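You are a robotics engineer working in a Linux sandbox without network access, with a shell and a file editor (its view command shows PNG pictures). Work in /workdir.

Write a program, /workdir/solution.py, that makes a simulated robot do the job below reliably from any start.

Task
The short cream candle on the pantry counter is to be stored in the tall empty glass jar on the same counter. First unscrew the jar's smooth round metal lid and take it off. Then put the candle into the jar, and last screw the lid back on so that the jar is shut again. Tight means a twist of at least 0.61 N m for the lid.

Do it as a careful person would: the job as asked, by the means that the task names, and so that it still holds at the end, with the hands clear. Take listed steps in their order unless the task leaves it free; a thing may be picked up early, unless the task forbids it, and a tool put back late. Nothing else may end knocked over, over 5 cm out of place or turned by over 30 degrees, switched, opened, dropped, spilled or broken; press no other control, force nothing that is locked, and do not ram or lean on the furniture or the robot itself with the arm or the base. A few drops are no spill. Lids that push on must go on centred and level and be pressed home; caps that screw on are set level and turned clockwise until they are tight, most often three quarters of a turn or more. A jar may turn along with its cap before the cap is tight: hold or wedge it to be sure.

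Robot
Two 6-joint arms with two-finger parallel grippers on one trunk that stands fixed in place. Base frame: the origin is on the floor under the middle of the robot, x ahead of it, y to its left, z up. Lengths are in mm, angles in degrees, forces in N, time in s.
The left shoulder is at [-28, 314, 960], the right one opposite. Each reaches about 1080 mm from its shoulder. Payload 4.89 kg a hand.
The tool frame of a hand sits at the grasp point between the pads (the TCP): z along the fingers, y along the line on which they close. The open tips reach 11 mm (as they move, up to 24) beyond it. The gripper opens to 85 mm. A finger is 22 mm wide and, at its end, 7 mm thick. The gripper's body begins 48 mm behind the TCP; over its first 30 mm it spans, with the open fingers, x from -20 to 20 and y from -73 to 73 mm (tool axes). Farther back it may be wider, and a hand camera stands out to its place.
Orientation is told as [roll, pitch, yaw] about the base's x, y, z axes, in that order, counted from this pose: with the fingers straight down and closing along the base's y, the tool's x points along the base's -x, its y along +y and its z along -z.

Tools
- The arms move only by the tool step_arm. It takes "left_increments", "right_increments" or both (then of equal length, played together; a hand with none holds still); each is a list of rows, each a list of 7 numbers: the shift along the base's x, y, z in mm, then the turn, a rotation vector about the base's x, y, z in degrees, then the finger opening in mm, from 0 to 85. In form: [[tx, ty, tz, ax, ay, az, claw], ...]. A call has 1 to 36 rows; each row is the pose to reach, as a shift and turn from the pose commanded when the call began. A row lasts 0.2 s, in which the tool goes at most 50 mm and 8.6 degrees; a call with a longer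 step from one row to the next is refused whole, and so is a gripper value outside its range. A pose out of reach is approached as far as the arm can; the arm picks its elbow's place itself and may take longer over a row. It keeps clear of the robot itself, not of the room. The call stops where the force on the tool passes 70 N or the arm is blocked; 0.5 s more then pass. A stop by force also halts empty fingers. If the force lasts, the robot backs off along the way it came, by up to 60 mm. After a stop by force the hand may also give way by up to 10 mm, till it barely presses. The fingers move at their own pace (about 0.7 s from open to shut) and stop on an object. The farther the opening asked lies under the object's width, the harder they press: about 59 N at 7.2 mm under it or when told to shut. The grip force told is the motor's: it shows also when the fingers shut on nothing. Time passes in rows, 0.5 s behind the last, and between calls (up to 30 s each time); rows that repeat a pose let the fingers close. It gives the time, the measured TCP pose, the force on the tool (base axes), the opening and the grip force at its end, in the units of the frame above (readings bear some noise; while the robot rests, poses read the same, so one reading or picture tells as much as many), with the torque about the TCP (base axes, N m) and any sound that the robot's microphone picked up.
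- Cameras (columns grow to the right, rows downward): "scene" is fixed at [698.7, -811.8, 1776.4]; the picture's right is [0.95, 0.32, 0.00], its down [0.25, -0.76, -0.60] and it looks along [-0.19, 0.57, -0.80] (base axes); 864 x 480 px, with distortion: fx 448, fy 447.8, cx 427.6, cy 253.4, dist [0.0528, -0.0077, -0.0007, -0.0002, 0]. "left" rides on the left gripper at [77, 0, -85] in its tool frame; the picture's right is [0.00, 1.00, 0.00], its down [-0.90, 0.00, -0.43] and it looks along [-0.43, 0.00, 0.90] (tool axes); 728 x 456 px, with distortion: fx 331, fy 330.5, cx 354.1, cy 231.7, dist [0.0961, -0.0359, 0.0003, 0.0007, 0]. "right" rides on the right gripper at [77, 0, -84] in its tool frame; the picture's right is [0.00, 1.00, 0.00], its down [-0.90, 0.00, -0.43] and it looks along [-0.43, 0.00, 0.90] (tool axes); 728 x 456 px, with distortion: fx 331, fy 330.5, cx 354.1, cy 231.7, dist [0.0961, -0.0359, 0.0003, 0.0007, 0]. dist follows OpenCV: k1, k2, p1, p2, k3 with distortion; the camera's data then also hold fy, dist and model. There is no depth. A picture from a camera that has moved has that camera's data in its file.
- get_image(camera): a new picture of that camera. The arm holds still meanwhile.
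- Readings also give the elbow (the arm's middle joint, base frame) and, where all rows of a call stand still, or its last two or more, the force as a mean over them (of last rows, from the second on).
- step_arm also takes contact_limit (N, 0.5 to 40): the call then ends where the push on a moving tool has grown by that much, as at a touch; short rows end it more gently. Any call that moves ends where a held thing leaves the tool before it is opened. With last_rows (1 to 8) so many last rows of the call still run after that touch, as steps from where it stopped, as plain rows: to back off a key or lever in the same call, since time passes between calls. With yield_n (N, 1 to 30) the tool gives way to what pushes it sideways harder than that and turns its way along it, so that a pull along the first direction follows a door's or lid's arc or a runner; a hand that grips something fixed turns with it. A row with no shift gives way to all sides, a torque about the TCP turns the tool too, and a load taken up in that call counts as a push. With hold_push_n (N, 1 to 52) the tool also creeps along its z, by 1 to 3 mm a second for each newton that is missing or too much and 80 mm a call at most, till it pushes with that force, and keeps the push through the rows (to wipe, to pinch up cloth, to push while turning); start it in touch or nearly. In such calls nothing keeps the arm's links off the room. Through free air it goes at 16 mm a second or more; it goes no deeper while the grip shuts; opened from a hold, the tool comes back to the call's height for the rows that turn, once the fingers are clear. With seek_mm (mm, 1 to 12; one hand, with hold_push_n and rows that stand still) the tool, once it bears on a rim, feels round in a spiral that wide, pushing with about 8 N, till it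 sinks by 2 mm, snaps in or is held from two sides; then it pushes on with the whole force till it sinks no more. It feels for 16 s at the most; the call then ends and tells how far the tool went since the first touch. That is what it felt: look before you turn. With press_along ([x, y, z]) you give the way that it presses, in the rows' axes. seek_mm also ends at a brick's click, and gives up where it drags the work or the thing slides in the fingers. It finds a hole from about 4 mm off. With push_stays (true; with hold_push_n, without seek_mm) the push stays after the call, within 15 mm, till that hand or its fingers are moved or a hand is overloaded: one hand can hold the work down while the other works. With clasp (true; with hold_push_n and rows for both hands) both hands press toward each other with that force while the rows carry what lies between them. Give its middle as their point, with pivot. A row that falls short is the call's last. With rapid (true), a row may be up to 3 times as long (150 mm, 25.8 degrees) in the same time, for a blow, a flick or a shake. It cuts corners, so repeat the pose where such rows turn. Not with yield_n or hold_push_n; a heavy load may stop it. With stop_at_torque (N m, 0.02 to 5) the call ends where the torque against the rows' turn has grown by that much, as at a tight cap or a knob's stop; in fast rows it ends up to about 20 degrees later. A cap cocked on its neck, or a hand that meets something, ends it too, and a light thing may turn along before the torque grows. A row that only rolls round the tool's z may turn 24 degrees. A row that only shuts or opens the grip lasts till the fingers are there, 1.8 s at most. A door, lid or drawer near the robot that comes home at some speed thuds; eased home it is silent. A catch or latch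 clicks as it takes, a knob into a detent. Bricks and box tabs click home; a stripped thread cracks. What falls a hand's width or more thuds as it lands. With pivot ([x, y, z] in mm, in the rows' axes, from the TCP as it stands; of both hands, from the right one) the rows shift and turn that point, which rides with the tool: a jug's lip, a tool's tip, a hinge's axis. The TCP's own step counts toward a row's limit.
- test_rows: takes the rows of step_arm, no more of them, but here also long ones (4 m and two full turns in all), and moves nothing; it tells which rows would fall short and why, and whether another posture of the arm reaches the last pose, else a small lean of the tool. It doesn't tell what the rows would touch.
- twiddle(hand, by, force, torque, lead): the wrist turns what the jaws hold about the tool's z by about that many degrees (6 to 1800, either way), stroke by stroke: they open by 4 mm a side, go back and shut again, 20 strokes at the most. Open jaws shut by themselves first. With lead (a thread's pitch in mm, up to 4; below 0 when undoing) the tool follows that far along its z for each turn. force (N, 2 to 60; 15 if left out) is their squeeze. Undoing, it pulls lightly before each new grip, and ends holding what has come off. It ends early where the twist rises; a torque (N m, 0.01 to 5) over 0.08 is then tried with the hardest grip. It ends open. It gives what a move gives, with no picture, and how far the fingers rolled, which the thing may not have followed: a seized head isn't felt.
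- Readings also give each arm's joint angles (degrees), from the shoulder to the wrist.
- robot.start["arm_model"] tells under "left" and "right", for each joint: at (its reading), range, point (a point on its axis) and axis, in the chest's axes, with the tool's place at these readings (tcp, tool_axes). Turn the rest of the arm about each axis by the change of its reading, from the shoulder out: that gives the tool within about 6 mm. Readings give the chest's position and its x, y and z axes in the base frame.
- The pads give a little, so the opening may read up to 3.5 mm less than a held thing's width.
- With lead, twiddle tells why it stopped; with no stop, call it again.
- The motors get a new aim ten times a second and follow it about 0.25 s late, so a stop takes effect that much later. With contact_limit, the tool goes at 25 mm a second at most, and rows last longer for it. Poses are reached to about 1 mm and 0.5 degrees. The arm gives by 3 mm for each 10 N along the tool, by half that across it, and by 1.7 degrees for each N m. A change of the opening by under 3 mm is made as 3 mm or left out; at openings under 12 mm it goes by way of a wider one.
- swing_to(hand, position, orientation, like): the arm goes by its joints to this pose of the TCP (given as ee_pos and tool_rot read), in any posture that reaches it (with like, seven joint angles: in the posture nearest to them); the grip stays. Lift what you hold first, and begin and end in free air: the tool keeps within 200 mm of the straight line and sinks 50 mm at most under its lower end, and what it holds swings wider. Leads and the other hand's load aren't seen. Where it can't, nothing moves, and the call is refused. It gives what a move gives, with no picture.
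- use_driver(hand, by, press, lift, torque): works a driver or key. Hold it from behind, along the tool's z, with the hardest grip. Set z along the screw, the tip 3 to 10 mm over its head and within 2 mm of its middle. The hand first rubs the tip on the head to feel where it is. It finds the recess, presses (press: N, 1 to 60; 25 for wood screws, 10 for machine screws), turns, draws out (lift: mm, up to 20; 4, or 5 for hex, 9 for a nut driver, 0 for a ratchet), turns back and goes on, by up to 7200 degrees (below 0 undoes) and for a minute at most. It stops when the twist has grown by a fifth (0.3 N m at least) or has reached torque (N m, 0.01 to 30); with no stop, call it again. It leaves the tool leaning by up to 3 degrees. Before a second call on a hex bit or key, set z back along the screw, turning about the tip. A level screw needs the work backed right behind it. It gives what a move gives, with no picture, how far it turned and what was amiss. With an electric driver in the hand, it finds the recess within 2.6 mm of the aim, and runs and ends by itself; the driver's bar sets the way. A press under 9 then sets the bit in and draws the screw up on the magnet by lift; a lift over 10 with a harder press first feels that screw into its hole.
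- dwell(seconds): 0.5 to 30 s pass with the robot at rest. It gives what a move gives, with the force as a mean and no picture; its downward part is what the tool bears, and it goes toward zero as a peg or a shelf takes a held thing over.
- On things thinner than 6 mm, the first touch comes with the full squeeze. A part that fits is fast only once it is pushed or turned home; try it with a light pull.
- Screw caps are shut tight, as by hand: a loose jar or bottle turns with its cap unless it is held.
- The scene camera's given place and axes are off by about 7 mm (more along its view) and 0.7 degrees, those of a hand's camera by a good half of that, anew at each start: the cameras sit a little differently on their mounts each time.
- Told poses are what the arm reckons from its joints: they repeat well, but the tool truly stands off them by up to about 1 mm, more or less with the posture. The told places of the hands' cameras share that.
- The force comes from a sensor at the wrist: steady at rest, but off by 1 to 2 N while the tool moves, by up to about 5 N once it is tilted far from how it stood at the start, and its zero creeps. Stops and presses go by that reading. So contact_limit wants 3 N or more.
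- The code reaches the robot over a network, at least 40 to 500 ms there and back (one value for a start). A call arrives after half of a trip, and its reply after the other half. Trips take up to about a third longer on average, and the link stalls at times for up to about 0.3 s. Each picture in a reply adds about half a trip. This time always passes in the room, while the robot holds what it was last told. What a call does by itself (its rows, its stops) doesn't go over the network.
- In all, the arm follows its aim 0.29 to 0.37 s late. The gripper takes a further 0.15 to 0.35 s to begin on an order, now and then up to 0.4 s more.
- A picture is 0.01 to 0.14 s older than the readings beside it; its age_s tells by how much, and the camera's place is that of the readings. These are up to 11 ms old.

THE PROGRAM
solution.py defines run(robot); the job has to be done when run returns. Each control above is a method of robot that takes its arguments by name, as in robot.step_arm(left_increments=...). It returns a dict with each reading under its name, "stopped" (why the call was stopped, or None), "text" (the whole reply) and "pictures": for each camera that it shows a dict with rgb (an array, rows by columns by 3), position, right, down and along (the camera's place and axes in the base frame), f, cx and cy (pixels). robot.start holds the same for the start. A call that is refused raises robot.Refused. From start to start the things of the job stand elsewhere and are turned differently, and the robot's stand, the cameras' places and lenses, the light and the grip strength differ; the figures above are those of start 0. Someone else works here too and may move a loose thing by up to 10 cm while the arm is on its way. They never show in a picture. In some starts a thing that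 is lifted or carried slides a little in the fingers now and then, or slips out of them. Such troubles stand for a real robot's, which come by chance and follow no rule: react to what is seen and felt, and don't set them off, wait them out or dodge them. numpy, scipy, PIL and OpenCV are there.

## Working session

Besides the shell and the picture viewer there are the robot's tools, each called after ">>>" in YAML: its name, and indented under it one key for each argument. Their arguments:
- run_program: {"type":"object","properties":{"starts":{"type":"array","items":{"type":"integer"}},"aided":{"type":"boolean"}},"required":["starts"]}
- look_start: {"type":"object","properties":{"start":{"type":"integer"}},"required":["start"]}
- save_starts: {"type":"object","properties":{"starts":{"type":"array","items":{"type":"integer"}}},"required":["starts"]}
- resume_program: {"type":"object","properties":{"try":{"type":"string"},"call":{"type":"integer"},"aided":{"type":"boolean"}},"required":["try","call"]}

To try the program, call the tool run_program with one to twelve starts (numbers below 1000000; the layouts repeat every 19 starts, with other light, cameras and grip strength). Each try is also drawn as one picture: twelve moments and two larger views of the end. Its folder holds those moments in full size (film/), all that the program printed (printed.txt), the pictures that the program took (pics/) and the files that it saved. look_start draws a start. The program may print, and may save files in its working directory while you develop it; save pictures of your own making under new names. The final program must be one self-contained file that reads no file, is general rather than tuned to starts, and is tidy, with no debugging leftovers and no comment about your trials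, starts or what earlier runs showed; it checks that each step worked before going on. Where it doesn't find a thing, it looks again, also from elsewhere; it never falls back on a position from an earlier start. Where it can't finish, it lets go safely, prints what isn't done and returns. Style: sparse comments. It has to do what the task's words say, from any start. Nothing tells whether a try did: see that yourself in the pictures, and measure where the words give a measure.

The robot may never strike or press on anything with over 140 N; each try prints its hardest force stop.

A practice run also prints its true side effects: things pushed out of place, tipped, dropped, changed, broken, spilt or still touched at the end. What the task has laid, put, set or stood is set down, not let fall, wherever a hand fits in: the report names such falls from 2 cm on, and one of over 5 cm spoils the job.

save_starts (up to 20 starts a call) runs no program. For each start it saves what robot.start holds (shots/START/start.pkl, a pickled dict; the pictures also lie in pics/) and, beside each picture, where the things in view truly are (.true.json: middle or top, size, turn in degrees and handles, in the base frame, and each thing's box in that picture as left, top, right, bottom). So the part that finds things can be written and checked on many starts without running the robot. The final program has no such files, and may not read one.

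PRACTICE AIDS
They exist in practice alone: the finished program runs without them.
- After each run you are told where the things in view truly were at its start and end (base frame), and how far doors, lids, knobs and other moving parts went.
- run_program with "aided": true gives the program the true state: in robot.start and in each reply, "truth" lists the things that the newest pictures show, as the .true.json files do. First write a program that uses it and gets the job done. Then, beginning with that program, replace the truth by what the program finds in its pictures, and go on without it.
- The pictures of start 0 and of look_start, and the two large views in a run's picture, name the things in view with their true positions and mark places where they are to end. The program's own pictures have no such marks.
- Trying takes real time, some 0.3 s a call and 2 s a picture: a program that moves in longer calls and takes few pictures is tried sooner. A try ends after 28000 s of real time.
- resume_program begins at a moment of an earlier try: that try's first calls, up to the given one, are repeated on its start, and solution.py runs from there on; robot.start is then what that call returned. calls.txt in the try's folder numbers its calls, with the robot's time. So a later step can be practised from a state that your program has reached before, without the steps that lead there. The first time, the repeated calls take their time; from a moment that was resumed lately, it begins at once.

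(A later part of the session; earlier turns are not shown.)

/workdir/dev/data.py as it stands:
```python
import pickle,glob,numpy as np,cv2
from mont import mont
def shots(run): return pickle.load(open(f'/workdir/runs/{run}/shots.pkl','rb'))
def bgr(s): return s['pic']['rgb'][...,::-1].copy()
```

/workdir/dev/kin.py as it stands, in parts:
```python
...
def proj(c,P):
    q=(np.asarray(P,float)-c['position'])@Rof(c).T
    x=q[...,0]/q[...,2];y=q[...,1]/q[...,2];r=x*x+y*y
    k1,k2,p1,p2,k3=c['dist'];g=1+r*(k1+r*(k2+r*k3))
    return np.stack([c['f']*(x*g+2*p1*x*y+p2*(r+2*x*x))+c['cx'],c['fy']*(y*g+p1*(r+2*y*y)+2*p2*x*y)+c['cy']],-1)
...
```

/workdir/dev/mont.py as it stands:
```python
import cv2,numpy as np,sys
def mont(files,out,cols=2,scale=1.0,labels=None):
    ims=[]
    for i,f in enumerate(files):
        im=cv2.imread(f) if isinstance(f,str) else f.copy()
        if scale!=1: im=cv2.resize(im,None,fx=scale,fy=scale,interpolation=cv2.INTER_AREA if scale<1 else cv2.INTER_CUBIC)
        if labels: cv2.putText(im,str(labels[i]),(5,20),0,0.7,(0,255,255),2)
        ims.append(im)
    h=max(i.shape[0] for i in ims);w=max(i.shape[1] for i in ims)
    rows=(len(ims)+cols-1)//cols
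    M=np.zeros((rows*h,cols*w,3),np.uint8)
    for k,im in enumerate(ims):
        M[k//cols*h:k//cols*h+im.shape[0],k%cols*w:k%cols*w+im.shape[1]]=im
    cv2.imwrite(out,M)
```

View /workdir/dev/m0.jpg

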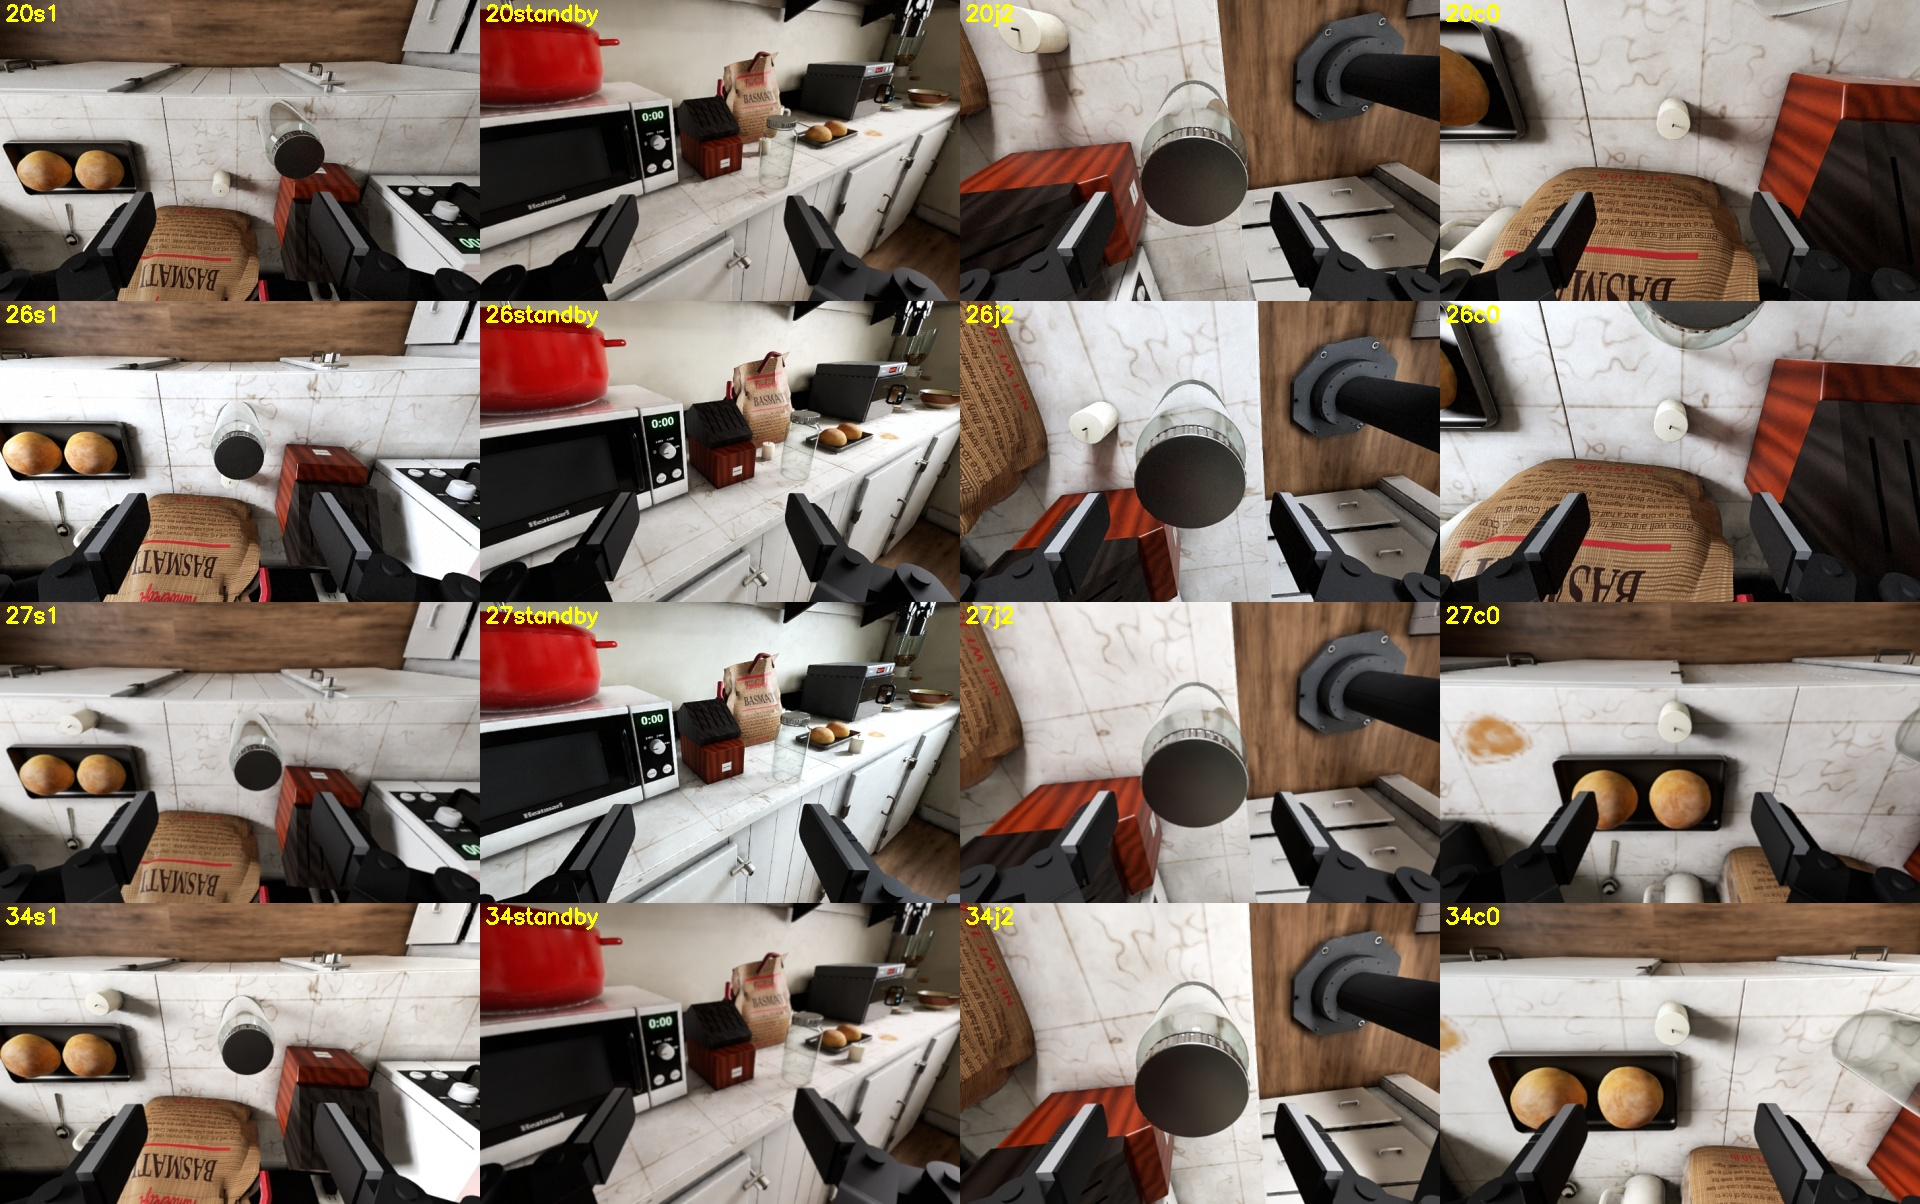

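>>> run_program:
  starts: [21,22,23,24,25,28,29,31,33,35,36,37]
  aided: true

```text
start 21: the program ran to its end; ended at 31 s after 20 calls; force stops 0; side effects: none; picture: runs/012_start21/film.png
truly, at the start (base frame, mm): empty jar middle [653.0, -256.0, 962.0], turned -88.0 degrees; candle middle [651.0, -404.0, 901.0], turned -113.0 degrees; lid middle [653.0, -256.0, 1045.0], turned -88.0 degrees
truly, at the end (base frame, mm): empty jar middle [653.0, -256.0, 962.0], turned -88.0 degrees; candle middle [651.0, -404.0, 901.0], turned -113.0 degrees; lid middle [653.0, -256.0, 1045.0], turned -88.0 degrees; bread roll middle [760.0, -545.0, 902.0]; roll pan middle [760.0, -600.0, 885.0], turned -90.0 degrees; bread roll middle [760.0, -655.0, 902.0]; rice sack middle [962.0, -344.0, 1034.0], turned -96.0 degrees; microwave timer dial middle [769.0, 94.0, 1012.0], turned to 0.0 degrees (shut 0.0, open 180.0); microwave door middle [788.0, 305.0, 987.0], turned to 0.0 degrees (shut 0.0, open 95.0); microwave stop button middle [776.0, 113.0, 949.0], slid to -0.0 (shut 0.0, open 3.0); slotted wooden block middle [837.0, -90.0, 975.0], turned -94.0 degrees; microwave start button middle [776.0, 76.0, 949.0], slid to -0.0 (shut 0.0, open 3.0); mug middle [971.0, -556.0, 921.0], turned -120.0 degrees; teaspoon middle [930.0, -670.0, 878.0], turned -10.0 degrees
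truly, parts that move: microwave door turns from 0 (shut) to 95 (open) degrees: 0 at the start, 0 to 0 on the way, 0 at the end; microwave timer dial turns from 0 (shut) to 180 (open) degrees: 0 at the start, 0 to 0 on the way, 0 at the end; microwave stop button slides from 0 (shut) to 3 (open) mm: -0 at the start, -0 to -0 on the way, -0 at the end; microwave start button slides from 0 (shut) to 3 (open) mm: -0 at the start, -0 to -0 on the way, -0 at the end; baking cupboard latch turns from 0 (shut) to 90 (open) degrees: -0 at the start, -0 to -0 on the way, -0 at the end
[-17.2, -30.9, 0.0, 136.4, 15.5, -37.7, -0.1] None
{'roll pan': ([760.0, -600.0, 885.0], [240.0, 130.0, 20.0], -90.0), 'rice sack': ([962.0, -344.0, 1034.0], [306.0, 181.0, 319.0], -96.0), 'slotted wooden block': ([837.0, -90.0, 975.0], [128.0, 175.0, 200.0], -94.0)}

start 22: the program ran to its end; ended at 43 s after 22 calls; force stops 0; side effects: none; picture: runs/012_start22/film.png
truly, at the start (base frame, mm): empty jar middle [695.0, -237.0, 962.0], turned -21.0 degrees; candle middle [629.0, -412.0, 901.0], turned -107.0 degrees; lid middle [695.0, -237.0, 1045.0], turned -21.0 degrees
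truly, at the end (base frame, mm): empty jar middle [695.0, -237.0, 962.0], turned -21.0 degrees; candle middle [695.0, -420.0, 901.0], turned -82.0 degrees; bread roll middle [760.0, -545.0, 902.0]; lid middle [695.0, -237.0, 1045.0], turned -21.0 degrees; roll pan middle [760.0, -600.0, 885.0], turned -90.0 degrees; bread roll middle [760.0, -655.0, 902.0]; rice sack middle [962.0, -345.0, 1034.0], turned -96.0 degrees; microwave timer dial middle [769.0, 94.0, 1012.0], turned to 0.0 degrees (shut 0.0, open 180.0); mug middle [971.0, -556.0, 921.0], turned -120.0 degrees; microwave door middle [788.0, 305.0, 987.0], turned to 0.0 degrees (shut 0.0, open 95.0); microwave stop button middle [777.0, 113.0, 949.0], slid to -0.0 (shut 0.0, open 3.0); slotted wooden block middle [837.0, -90.0, 975.0], turned -94.0 degrees; microwave start button middle [777.0, 76.0, 949.0], slid to -0.0 (shut 0.0, open 3.0); teaspoon middle [930.0, -670.0, 878.0], turned -10.0 degrees
truly, parts that move: microwave door turns from 0 (shut) to 95 (open) degrees: 0 at the start, 0 to 0 on the way, 0 at the end; microwave timer dial turns from 0 (shut) to 180 (open) degrees: 0 at the start, 0 to 0 on the way, 0 at the end; microwave stop button slides from 0 (shut) to 3 (open) mm: -0 at the start, -0 to -0 on the way, -0 at the end; microwave start button slides from 0 (shut) to 3 (open) mm: -0 at the start, -0 to -0 on the way, -0 at the end; baking cupboard latch turns from 0 (shut) to 90 (open) degrees: -0 at the start, -0 to -0 on the way, -0 at the end
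[-17.0, -31.0, 0.0, 136.7, 16.1, -38.0, 0.4] None
{'roll pan': ([760.0, -600.0, 885.0], [240.0, 130.0, 20.0], -90.0), 'rice sack': ([962.0, -345.0, 1034.0], [306.0, 181.0, 319.0], -96.0), 'slotted wooden block': ([837.0, -90.0, 975.0], [128.0, 175.0, 200.0], -94.0)}

start 23: the program ran to its end; ended at 36 s after 22 calls; force stops 0; side effects: none; picture: runs/012_start23/film.png
truly, at the start (base frame, mm): empty jar middle [657.0, 7.0, 962.0], turned -114.0 degrees; candle middle [679.0, -225.0, 901.0], turned 92.0 degrees; lid middle [657.0, 7.0, 1045.0], turned -114.0 degrees
truly, at the end (base frame, mm): empty jar middle [657.0, 7.0, 962.0], turned -114.0 degrees; candle middle [679.0, -225.0, 901.0], turned 92.0 degrees; slotted wooden block middle [837.0, -90.0, 975.0], turned -94.0 degrees; lid middle [657.0, 7.0, 1045.0], turned -114.0 degrees; rice sack middle [962.0, -344.0, 1034.0], turned -96.0 degrees; microwave start button middle [776.0, 76.0, 949.0], slid to -0.0 (shut 0.0, open 3.0); baking cupboard latch middle [595.0, -18.0, 733.0], turned to -0.0 degrees (shut 0.0, open 90.0); microwave timer dial middle [769.0, 94.0, 1012.0], turned to 0.0 degrees (shut 0.0, open 180.0); bread roll middle [760.0, -545.0, 902.0]; microwave stop button middle [776.0, 113.0, 949.0], slid to -0.0 (shut 0.0, open 3.0); microwave door middle [788.0, 305.0, 987.0], turned to 0.0 degrees (shut 0.0, open 95.0); roll pan middle [760.0, -600.0, 885.0], turned -90.0 degrees; mug middle [971.0, -556.0, 921.0], turned -120.0 degrees; bread roll middle [760.0, -655.0, 902.0]
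truly, parts that move: microwave door turns from 0 (shut) to 95 (open) degrees: 0 at the start, 0 to 0 on the way, 0 at the end; microwave timer dial turns from 0 (shut) to 180 (open) degrees: 0 at the start, 0 to 0 on the way, 0 at the end; microwave stop button slides from 0 (shut) to 3 (open) mm: -0 at the start, -0 to -0 on the way, -0 at the end; microwave start button slides from 0 (shut) to 3 (open) mm: -0 at the start, -0 to -0 on the way, -0 at the end; baking cupboard latch turns from 0 (shut) to 90 (open) degrees: -0 at the start, -0 to -0 on the way, -0 at the end
[-17.4, -31.0, 0.0, 136.7, 16.2, -37.3, 0.4] None
{'roll pan': ([760.0, -600.0, 885.0], [240.0, 130.0, 20.0], -90.0), 'rice sack': ([962.0, -344.0, 1034.0], [306.0, 181.0, 319.0], -96.0), 'slotted wooden block': ([837.0, -90.0, 975.0], [128.0, 175.0, 200.0], -94.0)}

start 24: the program ran to its end; ended at 35 s after 22 calls; force stops 0; side effects: none; picture: runs/012_start24/film.png
truly, at the start (base frame, mm): empty jar middle [673.0, -76.0, 962.0], turned 98.0 degrees; candle middle [654.0, -388.0, 901.0], turned 98.0 degrees; lid middle [673.0, -76.0, 1045.0], turned 98.0 degrees
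truly, at the end (base frame, mm): empty jar middle [673.0, -76.0, 962.0], turned 98.0 degrees; candle middle [654.0, -388.0, 901.0], turned 98.0 degrees; bread roll middle [760.0, -545.0, 902.0]; roll pan middle [760.0, -600.0, 885.0], turned -90.0 degrees; bread roll middle [760.0, -655.0, 902.0]; rice sack middle [962.0, -344.0, 1034.0], turned -96.0 degrees; lid middle [673.0, -76.0, 1045.0], turned 98.0 degrees; microwave timer dial middle [769.0, 94.0, 1012.0], turned to 0.0 degrees (shut 0.0, open 180.0); slotted wooden block middle [837.0, -90.0, 975.0], turned -94.0 degrees; mug middle [971.0, -556.0, 921.0], turned -120.0 degrees; microwave door middle [788.0, 305.0, 987.0], turned to 0.0 degrees (shut 0.0, open 95.0); microwave stop button middle [776.0, 113.0, 949.0], slid to -0.0 (shut 0.0, open 3.0); microwave start button middle [776.0, 76.0, 949.0], slid to -0.0 (shut 0.0, open 3.0); teaspoon middle [930.0, -670.0, 878.0], turned -10.0 degrees; baking cupboard latch middle [595.0, -18.0, 733.0], turned to -0.0 degrees (shut 0.0, open 90.0)
truly, parts that move: microwave door turns from 0 (shut) to 95 (open) degrees: 0 at the start, 0 to 0 on the way, 0 at the end; microwave timer dial turns from 0 (shut) to 180 (open) degrees: 0 at the start, 0 to 0 on the way, 0 at the end; microwave stop button slides from 0 (shut) to 3 (open) mm: -0 at the start, -0 to -0 on the way, -0 at the end; microwave start button slides from 0 (shut) to 3 (open) mm: -0 at the start, -0 to -0 on the way, -0 at the end; baking cupboard latch turns from 0 (shut) to 90 (open) degrees: -0 at the start, -0 to -0 on the way, -0 at the end
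[-17.3, -30.8, 0.0, 136.4, 15.7, -37.6, 0.1] None
{'roll pan': ([760.0, -600.0, 885.0], [240.0, 130.0, 20.0], -90.0), 'rice sack': ([962.0, -344.0, 1034.0], [306.0, 181.0, 319.0], -96.0), 'slotted wooden block': ([837.0, -90.0, 975.0], [128.0, 175.0, 200.0], -94.0)}

start 25: the program ran to its end; ended at 33 s after 22 calls; force stops 0; side effects: none; picture: runs/012_start25/film.png
truly, at the start (base frame, mm): empty jar middle [671.0, 93.0, 962.0], turned 79.0 degrees; candle middle [733.0, -417.0, 901.0], turned -26.0 degrees; lid middle [671.0, 93.0, 1045.0], turned 79.0 degrees
truly, at the end (base frame, mm): empty jar middle [671.0, 93.0, 962.0], turned 79.0 degrees; candle middle [733.0, -417.0, 901.0], turned -26.0 degrees; bread roll middle [760.0, -545.0, 902.0]; roll pan middle [760.0, -600.0, 885.0], turned -90.0 degrees; rice sack middle [962.0, -345.0, 1034.0], turned -96.0 degrees; bread roll middle [760.0, -655.0, 902.0]; lid middle [671.0, 93.0, 1045.0], turned 79.0 degrees; mug middle [971.0, -556.0, 921.0], turned -120.0 degrees; teaspoon middle [930.0, -670.0, 878.0], turned -10.0 degrees; slotted wooden block middle [837.0, -90.0, 975.0], turned -94.0 degrees; microwave timer dial middle [769.0, 94.0, 1012.0], turned to 0.0 degrees (shut 0.0, open 180.0); microwave door middle [788.0, 305.0, 987.0], turned to 0.0 degrees (shut 0.0, open 95.0); microwave stop button middle [777.0, 113.0, 949.0], slid to -0.0 (shut 0.0, open 3.0); microwave start button middle [777.0, 76.0, 949.0], slid to -0.0 (shut 0.0, open 3.0)
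truly, parts that move: microwave door turns from 0 (shut) to 95 (open) degrees: 0 at the start, 0 to 0 on the way, 0 at the end; microwave timer dial turns from 0 (shut) to 180 (open) degrees: 0 at the start, 0 to 0 on the way, 0 at the end; microwave stop button slides from 0 (shut) to 3 (open) mm: -0 at the start, -0 to -0 on the way, -0 at the end; microwave start button slides from 0 (shut) to 3 (open) mm: -0 at the start, -0 to -0 on the way, -0 at the end; baking cupboard latch turns from 0 (shut) to 90 (open) degrees: -0 at the start, -0 to -0 on the way, -0 at the end
[-17.1, -31.0, 0.0, 136.6, 15.9, -37.9, 0.4] None
{'roll pan': ([760.0, -600.0, 885.0], [240.0, 130.0, 20.0], -90.0), 'rice sack': ([962.0, -345.0, 1034.0], [306.0, 181.0, 319.0], -96.0), 'slotted wooden block': ([837.0, -90.0, 975.0], [128.0, 175.0, 200.0], -94.0)}

start 28: the program ran to its end; ended at 33 s after 22 calls; force stops 0; side effects: none; picture: runs/012_start28/film.png
truly, at the start (base frame, mm): empty jar middle [658.0, -55.0, 962.0], turned -50.0 degrees; candle middle [656.0, -483.0, 901.0], turned 61.0 degrees; lid middle [658.0, -55.0, 1045.0], turned -50.0 degrees; microwave timer dial middle [769.0, 94.0, 1012.0], turned to 0.0 degrees (shut 0.0, open 180.0)
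truly, at the end (base frame, mm): empty jar middle [658.0, -55.0, 962.0], turned -50.0 degrees; candle middle [656.0, -483.0, 901.0], turned 61.0 degrees; bread roll middle [760.0, -545.0, 902.0]; roll pan middle [760.0, -600.0, 885.0], turned -90.0 degrees; bread roll middle [760.0, -655.0, 902.0]; mug middle [971.0, -556.0, 921.0], turned -120.0 degrees; rice sack middle [962.0, -344.0, 1034.0], turned -96.0 degrees; lid middle [658.0, -55.0, 1045.0], turned -50.0 degrees; microwave timer dial middle [769.0, 94.0, 1012.0], turned to 0.0 degrees (shut 0.0, open 180.0); teaspoon middle [930.0, -670.0, 878.0], turned -10.0 degrees; microwave door middle [788.0, 305.0, 987.0], turned to 0.0 degrees (shut 0.0, open 95.0); microwave stop button middle [776.0, 113.0, 949.0], slid to -0.0 (shut 0.0, open 3.0); microwave start button middle [776.0, 76.0, 949.0], slid to -0.0 (shut 0.0, open 3.0); slotted wooden block middle [837.0, -90.0, 975.0], turned -94.0 degrees
truly, parts that move: microwave timer dial turns from 0 (shut) to 180 (open) degrees: 0 at the start, 0 to 0 on the way, 0 at the end; microwave door turns from 0 (shut) to 95 (open) degrees: 0 at the start, 0 to 0 on the way, 0 at the end; microwave stop button slides from 0 (shut) to 3 (open) mm: -0 at the start, -0 to -0 on the way, -0 at the end; microwave start button slides from 0 (shut) to 3 (open) mm: -0 at the start, -0 to -0 on the way, -0 at the end; baking cupboard latch turns from 0 (shut) to 90 (open) degrees: -0 at the start, -0 to -0 on the way, -0 at the end
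[-17.2, -31.0, 0.0, 136.4, 15.2, -37.8, -0.2] None
{'roll pan': ([760.0, -600.0, 885.0], [240.0, 130.0, 20.0], -90.0), 'rice sack': ([962.0, -344.0, 1034.0], [306.0, 181.0, 319.0], -96.0), 'slotted wooden block': ([837.0, -90.0, 975.0], [128.0, 175.0, 200.0], -94.0)}

start 29: the program ran to its end; ended at 32 s after 20 calls; force stops 0; side effects: none; picture: runs/012_start29/film.png
truly, at the start (base frame, mm): empty jar middle [668.0, -147.0, 962.0], turned -173.0 degrees; candle middle [703.0, -255.0, 901.0], turned 14.0 degrees; lid middle [668.0, -147.0, 1045.0], turned -173.0 degrees
truly, at the end (base frame, mm): empty jar middle [668.0, -147.0, 962.0], turned -173.0 degrees; candle middle [703.0, -255.0, 901.0], turned 14.0 degrees; lid middle [668.0, -147.0, 1045.0], turned -173.0 degrees; slotted wooden block middle [837.0, -90.0, 975.0], turned -94.0 degrees; rice sack middle [962.0, -345.0, 1034.0], turned -96.0 degrees; bread roll middle [760.0, -545.0, 902.0]; microwave timer dial middle [769.0, 94.0, 1012.0], turned to 0.0 degrees (shut 0.0, open 180.0); microwave start button middle [777.0, 76.0, 949.0], slid to -0.0 (shut 0.0, open 3.0); microwave door middle [788.0, 305.0, 987.0], turned to 0.0 degrees (shut 0.0, open 95.0); microwave stop button middle [777.0, 113.0, 949.0], slid to -0.0 (shut 0.0, open 3.0); roll pan middle [760.0, -600.0, 885.0], turned -90.0 degrees; baking cupboard latch middle [595.0, -18.0, 733.0], turned to -0.0 degrees (shut 0.0, open 90.0); mug middle [971.0, -556.0, 921.0], turned -120.0 degrees; bread roll middle [760.0, -655.0, 902.0]; stoneware bowl middle [905.0, -169.0, 1466.0], turned -90.0 degrees
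truly, parts that move: microwave door turns from 0 (shut) to 95 (open) degrees: 0 at the start, 0 to 0 on the way, 0 at the end; microwave timer dial turns from 0 (shut) to 180 (open) degrees: 0 at the start, 0 to 0 on the way, 0 at the end; microwave stop button slides from 0 (shut) to 3 (open) mm: -0 at the start, -0 to -0 on the way, -0 at the end; microwave start button slides from 0 (shut) to 3 (open) mm: -0 at the start, -0 to -0 on the way, -0 at the end; baking cupboard latch turns from 0 (shut) to 90 (open) degrees: -0 at the start, -0 to -0 on the way, -0 at the end
[-17.3, -31.0, 0.0, 136.4, 15.5, -37.7, 0.1] None
{'roll pan': ([760.0, -600.0, 885.0], [240.0, 130.0, 20.0], -90.0), 'rice sack': ([962.0, -345.0, 1034.0], [306.0, 181.0, 319.0], -96.0), 'slotted wooden block': ([837.0, -90.0, 975.0], [128.0, 175.0, 200.0], -94.0)}

start 31: the program ran to its end; ended at 44 s after 22 calls; force stops 0; side effects: none; picture: runs/012_start31/film.png
truly, at the start (base frame, mm): empty jar middle [699.0, 24.0, 962.0], turned 82.0 degrees; candle middle [638.0, -357.0, 901.0], turned -145.0 degrees; lid middle [699.0, 24.0, 1045.0], turned 82.0 degrees
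truly, at the end (base frame, mm): empty jar middle [699.0, 24.0, 962.0], turned 82.0 degrees; candle middle [638.0, -357.0, 901.0], turned -145.0 degrees; bread roll middle [760.0, -595.0, 902.0]; slotted wooden block middle [837.0, -140.0, 975.0], turned -94.0 degrees; lid middle [699.0, 24.0, 1045.0], turned 82.0 degrees; rice sack middle [962.0, -394.0, 1034.0], turned -96.0 degrees; roll pan middle [760.0, -650.0, 885.0], turned -90.0 degrees; microwave door middle [788.0, 255.0, 987.0], turned to 0.0 degrees (shut 0.0, open 95.0); microwave timer dial middle [769.0, 44.0, 1012.0], turned to 0.0 degrees (shut 0.0, open 180.0); bread roll middle [760.0, -705.0, 902.0]; baking cupboard latch middle [595.0, -68.0, 733.0], turned to -0.0 degrees (shut 0.0, open 90.0); microwave stop button middle [776.0, 63.0, 949.0], slid to -0.0 (shut 0.0, open 3.0); microwave start button middle [776.0, 26.0, 949.0], slid to -0.0 (shut 0.0, open 3.0); mug middle [971.0, -606.0, 921.0], turned -120.0 degrees
truly, parts that move: microwave door turns from 0 (shut) to 95 (open) degrees: 0 at the start, 0 to 0 on the way, 0 at the end; microwave timer dial turns from 0 (shut) to 180 (open) degrees: 0 at the start, 0 to 0 on the way, 0 at the end; microwave stop button slides from 0 (shut) to 3 (open) mm: -0 at the start, -0 to -0 on the way, -0 at the end; microwave start button slides from 0 (shut) to 3 (open) mm: -0 at the start, -0 to -0 on the way, -0 at the end; baking cupboard latch turns from 0 (shut) to 90 (open) degrees: -0 at the start, -0 to -0 on the way, -0 at the end
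[-17.1, -31.0, 0.0, 136.6, 16.1, -37.8, 0.5] None
{'roll pan': ([760.0, -650.0, 885.0], [240.0, 130.0, 20.0], -90.0), 'rice sack': ([962.0, -394.0, 1034.0], [306.0, 181.0, 319.0], -96.0), 'slotted wooden block': ([837.0, -140.0, 975.0], [128.0, 175.0, 200.0], -94.0)}

start 33: the program ran to its end; ended at 30 s after 20 calls; force stops 0; side effects: none; picture: runs/012_start33/film.png
truly, at the start (base frame, mm): empty jar middle [659.0, -141.0, 962.0], turned -102.0 degrees; candle middle [757.0, -231.0, 901.0], turned -101.0 degrees; lid middle [659.0, -141.0, 1045.0], turned -102.0 degrees
truly, at the end (base frame, mm): empty jar middle [659.0, -141.0, 962.0], turned -102.0 degrees; candle middle [757.0, -231.0, 901.0], turned -101.0 degrees; lid middle [659.0, -141.0, 1045.0], turned -102.0 degrees; slotted wooden block middle [837.0, -90.0, 975.0], turned -94.0 degrees; rice sack middle [962.0, -344.0, 1034.0], turned -96.0 degrees; microwave timer dial middle [769.0, 94.0, 1012.0], turned to 0.0 degrees (shut 0.0, open 180.0); microwave start button middle [776.0, 76.0, 949.0], slid to -0.0 (shut 0.0, open 3.0); bread roll middle [760.0, -545.0, 902.0]; microwave stop button middle [776.0, 113.0, 949.0], slid to -0.0 (shut 0.0, open 3.0); microwave door middle [788.0, 305.0, 987.0], turned to 0.0 degrees (shut 0.0, open 95.0); stoneware bowl middle [905.0, -169.0, 1466.0], turned -90.0 degrees; mug middle [971.0, -556.0, 921.0], turned -120.0 degrees; roll pan middle [760.0, -600.0, 885.0], turned -90.0 degrees; baking cupboard latch middle [595.0, -18.0, 733.0], turned to -0.0 degrees (shut 0.0, open 90.0); microwave plug middle [1122.0, -15.0, 930.0], turned -90.0 degrees
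truly, parts that move: microwave door turns from 0 (shut) to 95 (open) degrees: 0 at the start, 0 to 0 on the way, 0 at the end; microwave timer dial turns from 0 (shut) to 180 (open) degrees: 0 at the start, 0 to 0 on the way, 0 at the end; microwave stop button slides from 0 (shut) to 3 (open) mm: -0 at the start, -0 to -0 on the way, -0 at the end; microwave start button slides from 0 (shut) to 3 (open) mm: -0 at the start, -0 to -0 on the way, -0 at the end; baking cupboard latch turns from 0 (shut) to 90 (open) degrees: -0 at the start, -0 to -0 on the way, -0 at the end
[-17.3, -30.9, 0.0, 136.4, 15.6, -37.6, 0.1] None
{'roll pan': ([760.0, -600.0, 885.0], [240.0, 130.0, 20.0], -90.0), 'rice sack': ([962.0, -344.0, 1034.0], [306.0, 181.0, 319.0], -96.0), 'slotted wooden block': ([837.0, -90.0, 975.0], [128.0, 175.0, 200.0], -94.0)}

start 35: the program ran to its end; ended at 36 s after 22 calls; force stops 0; side effects: none; picture: runs/012_start35/film.png
truly, at the start (base frame, mm): empty jar middle [662.0, -71.0, 962.0], turned -92.0 degrees; candle middle [708.0, -473.0, 901.0], turned 140.0 degrees; lid middle [662.0, -71.0, 1045.0], turned -92.0 degrees
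truly, at the end (base frame, mm): empty jar middle [662.0, -71.0, 962.0], turned -92.0 degrees; candle middle [708.0, -473.0, 901.0], turned 140.0 degrees; bread roll middle [760.0, -595.0, 902.0]; roll pan middle [760.0, -650.0, 885.0], turned -90.0 degrees; bread roll middle [760.0, -705.0, 902.0]; rice sack middle [962.0, -394.0, 1034.0], turned -96.0 degrees; mug middle [971.0, -606.0, 921.0], turned -120.0 degrees; lid middle [662.0, -71.0, 1045.0], turned -92.0 degrees; teaspoon middle [930.0, -720.0, 878.0], turned -10.0 degrees; slotted wooden block middle [837.0, -140.0, 975.0], turned -94.0 degrees; microwave door middle [788.0, 255.0, 987.0], turned to 0.0 degrees (shut 0.0, open 95.0); microwave timer dial middle [769.0, 44.0, 1012.0], turned to 0.0 degrees (shut 0.0, open 180.0); microwave stop button middle [776.0, 63.0, 949.0], slid to -0.0 (shut 0.0, open 3.0); microwave start button middle [776.0, 26.0, 949.0], slid to -0.0 (shut 0.0, open 3.0)
truly, parts that move: microwave door turns from 0 (shut) to 95 (open) degrees: 0 at the start, 0 to 0 on the way, 0 at the end; microwave timer dial turns from 0 (shut) to 180 (open) degrees: 0 at the start, 0 to 0 on the way, 0 at the end; microwave stop button slides from 0 (shut) to 3 (open) mm: -0 at the start, -0 to -0 on the way, -0 at the end; microwave start button slides from 0 (shut) to 3 (open) mm: -0 at the start, -0 to -0 on the way, -0 at the end; baking cupboard latch turns from 0 (shut) to 90 (open) degrees: -0 at the start, -0 to -0 on the way, -0 at the end
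[-17.3, -30.8, 0.0, 136.3, 15.5, -37.6, -0.3] None
{'roll pan': ([760.0, -650.0, 885.0], [240.0, 130.0, 20.0], -90.0), 'rice sack': ([962.0, -394.0, 1034.0], [306.0, 181.0, 319.0], -96.0), 'slotted wooden block': ([837.0, -140.0, 975.0], [128.0, 175.0, 200.0], -94.0)}

start 36: the program ran to its end; ended at 34 s after 20 calls; force stops 0; side effects: none; picture: runs/012_start36/film.png
truly, at the start (base frame, mm): empty jar middle [689.0, -295.0, 962.0], turned 172.0 degrees; candle middle [759.0, -419.0, 901.0], turned 49.0 degrees; microwave timer dial middle [769.0, 44.0, 1012.0], turned to 0.0 degrees (shut 0.0, open 180.0)
truly, at the end (base frame, mm): empty jar middle [689.0, -295.0, 962.0], turned 172.0 degrees; candle middle [759.0, -419.0, 901.0], turned 49.0 degrees; lid middle [689.0, -295.0, 1045.0], turned 172.0 degrees; rice sack middle [962.0, -395.0, 1034.0], turned -96.0 degrees; bread roll middle [760.0, -595.0, 902.0]; roll pan middle [760.0, -650.0, 885.0], turned -90.0 degrees; slotted wooden block middle [837.0, -140.0, 975.0], turned -94.0 degrees; mug middle [971.0, -606.0, 921.0], turned -120.0 degrees; bread roll middle [760.0, -705.0, 902.0]; microwave door middle [788.0, 255.0, 987.0], turned to 0.0 degrees (shut 0.0, open 95.0); microwave timer dial middle [769.0, 44.0, 1012.0], turned to 0.0 degrees (shut 0.0, open 180.0); microwave stop button middle [776.0, 63.0, 949.0], slid to -0.0 (shut 0.0, open 3.0); teaspoon middle [930.0, -720.0, 878.0], turned -10.0 degrees; microwave start button middle [776.0, 26.0, 949.0], slid to -0.0 (shut 0.0, open 3.0); noodle bowl middle [918.0, -414.0, 1484.0], turned -90.0 degrees
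truly, parts that move: microwave timer dial turns from 0 (shut) to 180 (open) degrees: 0 at the start, 0 to 0 on the way, 0 at the end; microwave door turns from 0 (shut) to 95 (open) degrees: 0 at the start, 0 to 0 on the way, 0 at the end; microwave stop button slides from 0 (shut) to 3 (open) mm: -0 at the start, -0 to -0 on the way, -0 at the end; microwave start button slides from 0 (shut) to 3 (open) mm: -0 at the start, -0 to -0 on the way, -0 at the end; baking cupboard latch turns from 0 (shut) to 90 (open) degrees: -0 at the start, -0 to -0 on the way, -0 at the end
[-17.4, -30.9, 0.0, 136.4, 15.7, -37.5, -0.1] None
{'roll pan': ([760.0, -650.0, 885.0], [240.0, 130.0, 20.0], -90.0), 'rice sack': ([962.0, -395.0, 1034.0], [306.0, 181.0, 319.0], -96.0), 'slotted wooden block': ([837.0, -140.0, 975.0], [128.0, 175.0, 200.0], -94.0)}

start 37: the program ran to its end; ended at 34 s after 22 calls; force stops 0; side effects: none; picture: runs/012_start37/film.png
truly, at the start (base frame, mm): empty jar middle [646.0, 19.0, 962.0], turned -120.0 degrees; candle middle [751.0, -392.0, 901.0], turned 174.0 degrees; lid middle [646.0, 19.0, 1045.0], turned -120.0 degrees
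truly, at the end (base frame, mm): empty jar middle [646.0, 19.0, 962.0], turned -120.0 degrees; candle middle [751.0, -392.0, 901.0], turned 174.0 degrees; bread roll middle [760.0, -545.0, 902.0]; rice sack middle [962.0, -345.0, 1034.0], turned -96.0 degrees; roll pan middle [760.0, -600.0, 885.0], turned -90.0 degrees; bread roll middle [760.0, -655.0, 902.0]; lid middle [646.0, 19.0, 1045.0], turned -120.0 degrees; mug middle [971.0, -556.0, 921.0], turned -120.0 degrees; slotted wooden block middle [837.0, -90.0, 975.0], turned -94.0 degrees; teaspoon middle [930.0, -670.0, 878.0], turned -10.0 degrees; microwave timer dial middle [769.0, 94.0, 1012.0], turned to 0.0 degrees (shut 0.0, open 180.0); microwave door middle [788.0, 305.0, 987.0], turned to 0.0 degrees (shut 0.0, open 95.0); microwave stop button middle [777.0, 113.0, 949.0], slid to -0.0 (shut 0.0, open 3.0); microwave start button middle [777.0, 76.0, 949.0], slid to -0.0 (shut 0.0, open 3.0)
truly, parts that move: microwave door turns from 0 (shut) to 95 (open) degrees: 0 at the start, 0 to 0 on the way, 0 at the end; microwave timer dial turns from 0 (shut) to 180 (open) degrees: 0 at the start, 0 to 0 on the way, 0 at the end; microwave stop button slides from 0 (shut) to 3 (open) mm: -0 at the start, -0 to -0 on the way, -0 at the end; microwave start button slides from 0 (shut) to 3 (open) mm: -0 at the start, -0 to -0 on the way, -0 at the end; baking cupboard latch turns from 0 (shut) to 90 (open) degrees: -0 at the start, -0 to -0 on the way, -0 at the end
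[-17.2, -31.0, 0.0, 136.7, 16.3, -37.7, 0.5] None
{'roll pan': ([760.0, -600.0, 885.0], [240.0, 130.0, 20.0], -90.0), 'rice sack': ([962.0, -345.0, 1034.0], [306.0, 181.0, 319.0], -96.0), 'slotted wooden block': ([837.0, -90.0, 975.0], [128.0, 175.0, 200.0], -94.0)}
```

```bash
cd /workdir/dev; python3 -c "
from data import *
from kin import *
import os
ims=[];lab=[]
for r in sorted(glob.glob('../runs/01[12]_*')):
    S=shots(os.path.basename(r))
    for s in S:
        if s['tag'] in('s0','s1','c0','c1'):
            C=np.array(s['truth']['candle']['centre'])+[0,0,15]
            u,v=proj(s['pic'],C)
            if 30<u<700 and 30<v<420 and (s['tag'][0]=='c' or abs(s['pic']['position'][1]-C[1])<135):
                h=int(50*331/np.linalg.norm(C-s['pic']['position']))
                ims.append(cv2.resize(cv2.getRectSubPix(bgr(s),(2*h,2*h),(u,v)),(170,170),interpolation=cv2.INTER_CUBIC));lab.append(r[-2:]+s['tag'])
mont(ims,'m0.jpg',cols=10,labels=lab)"
```

```text
(no output)
```

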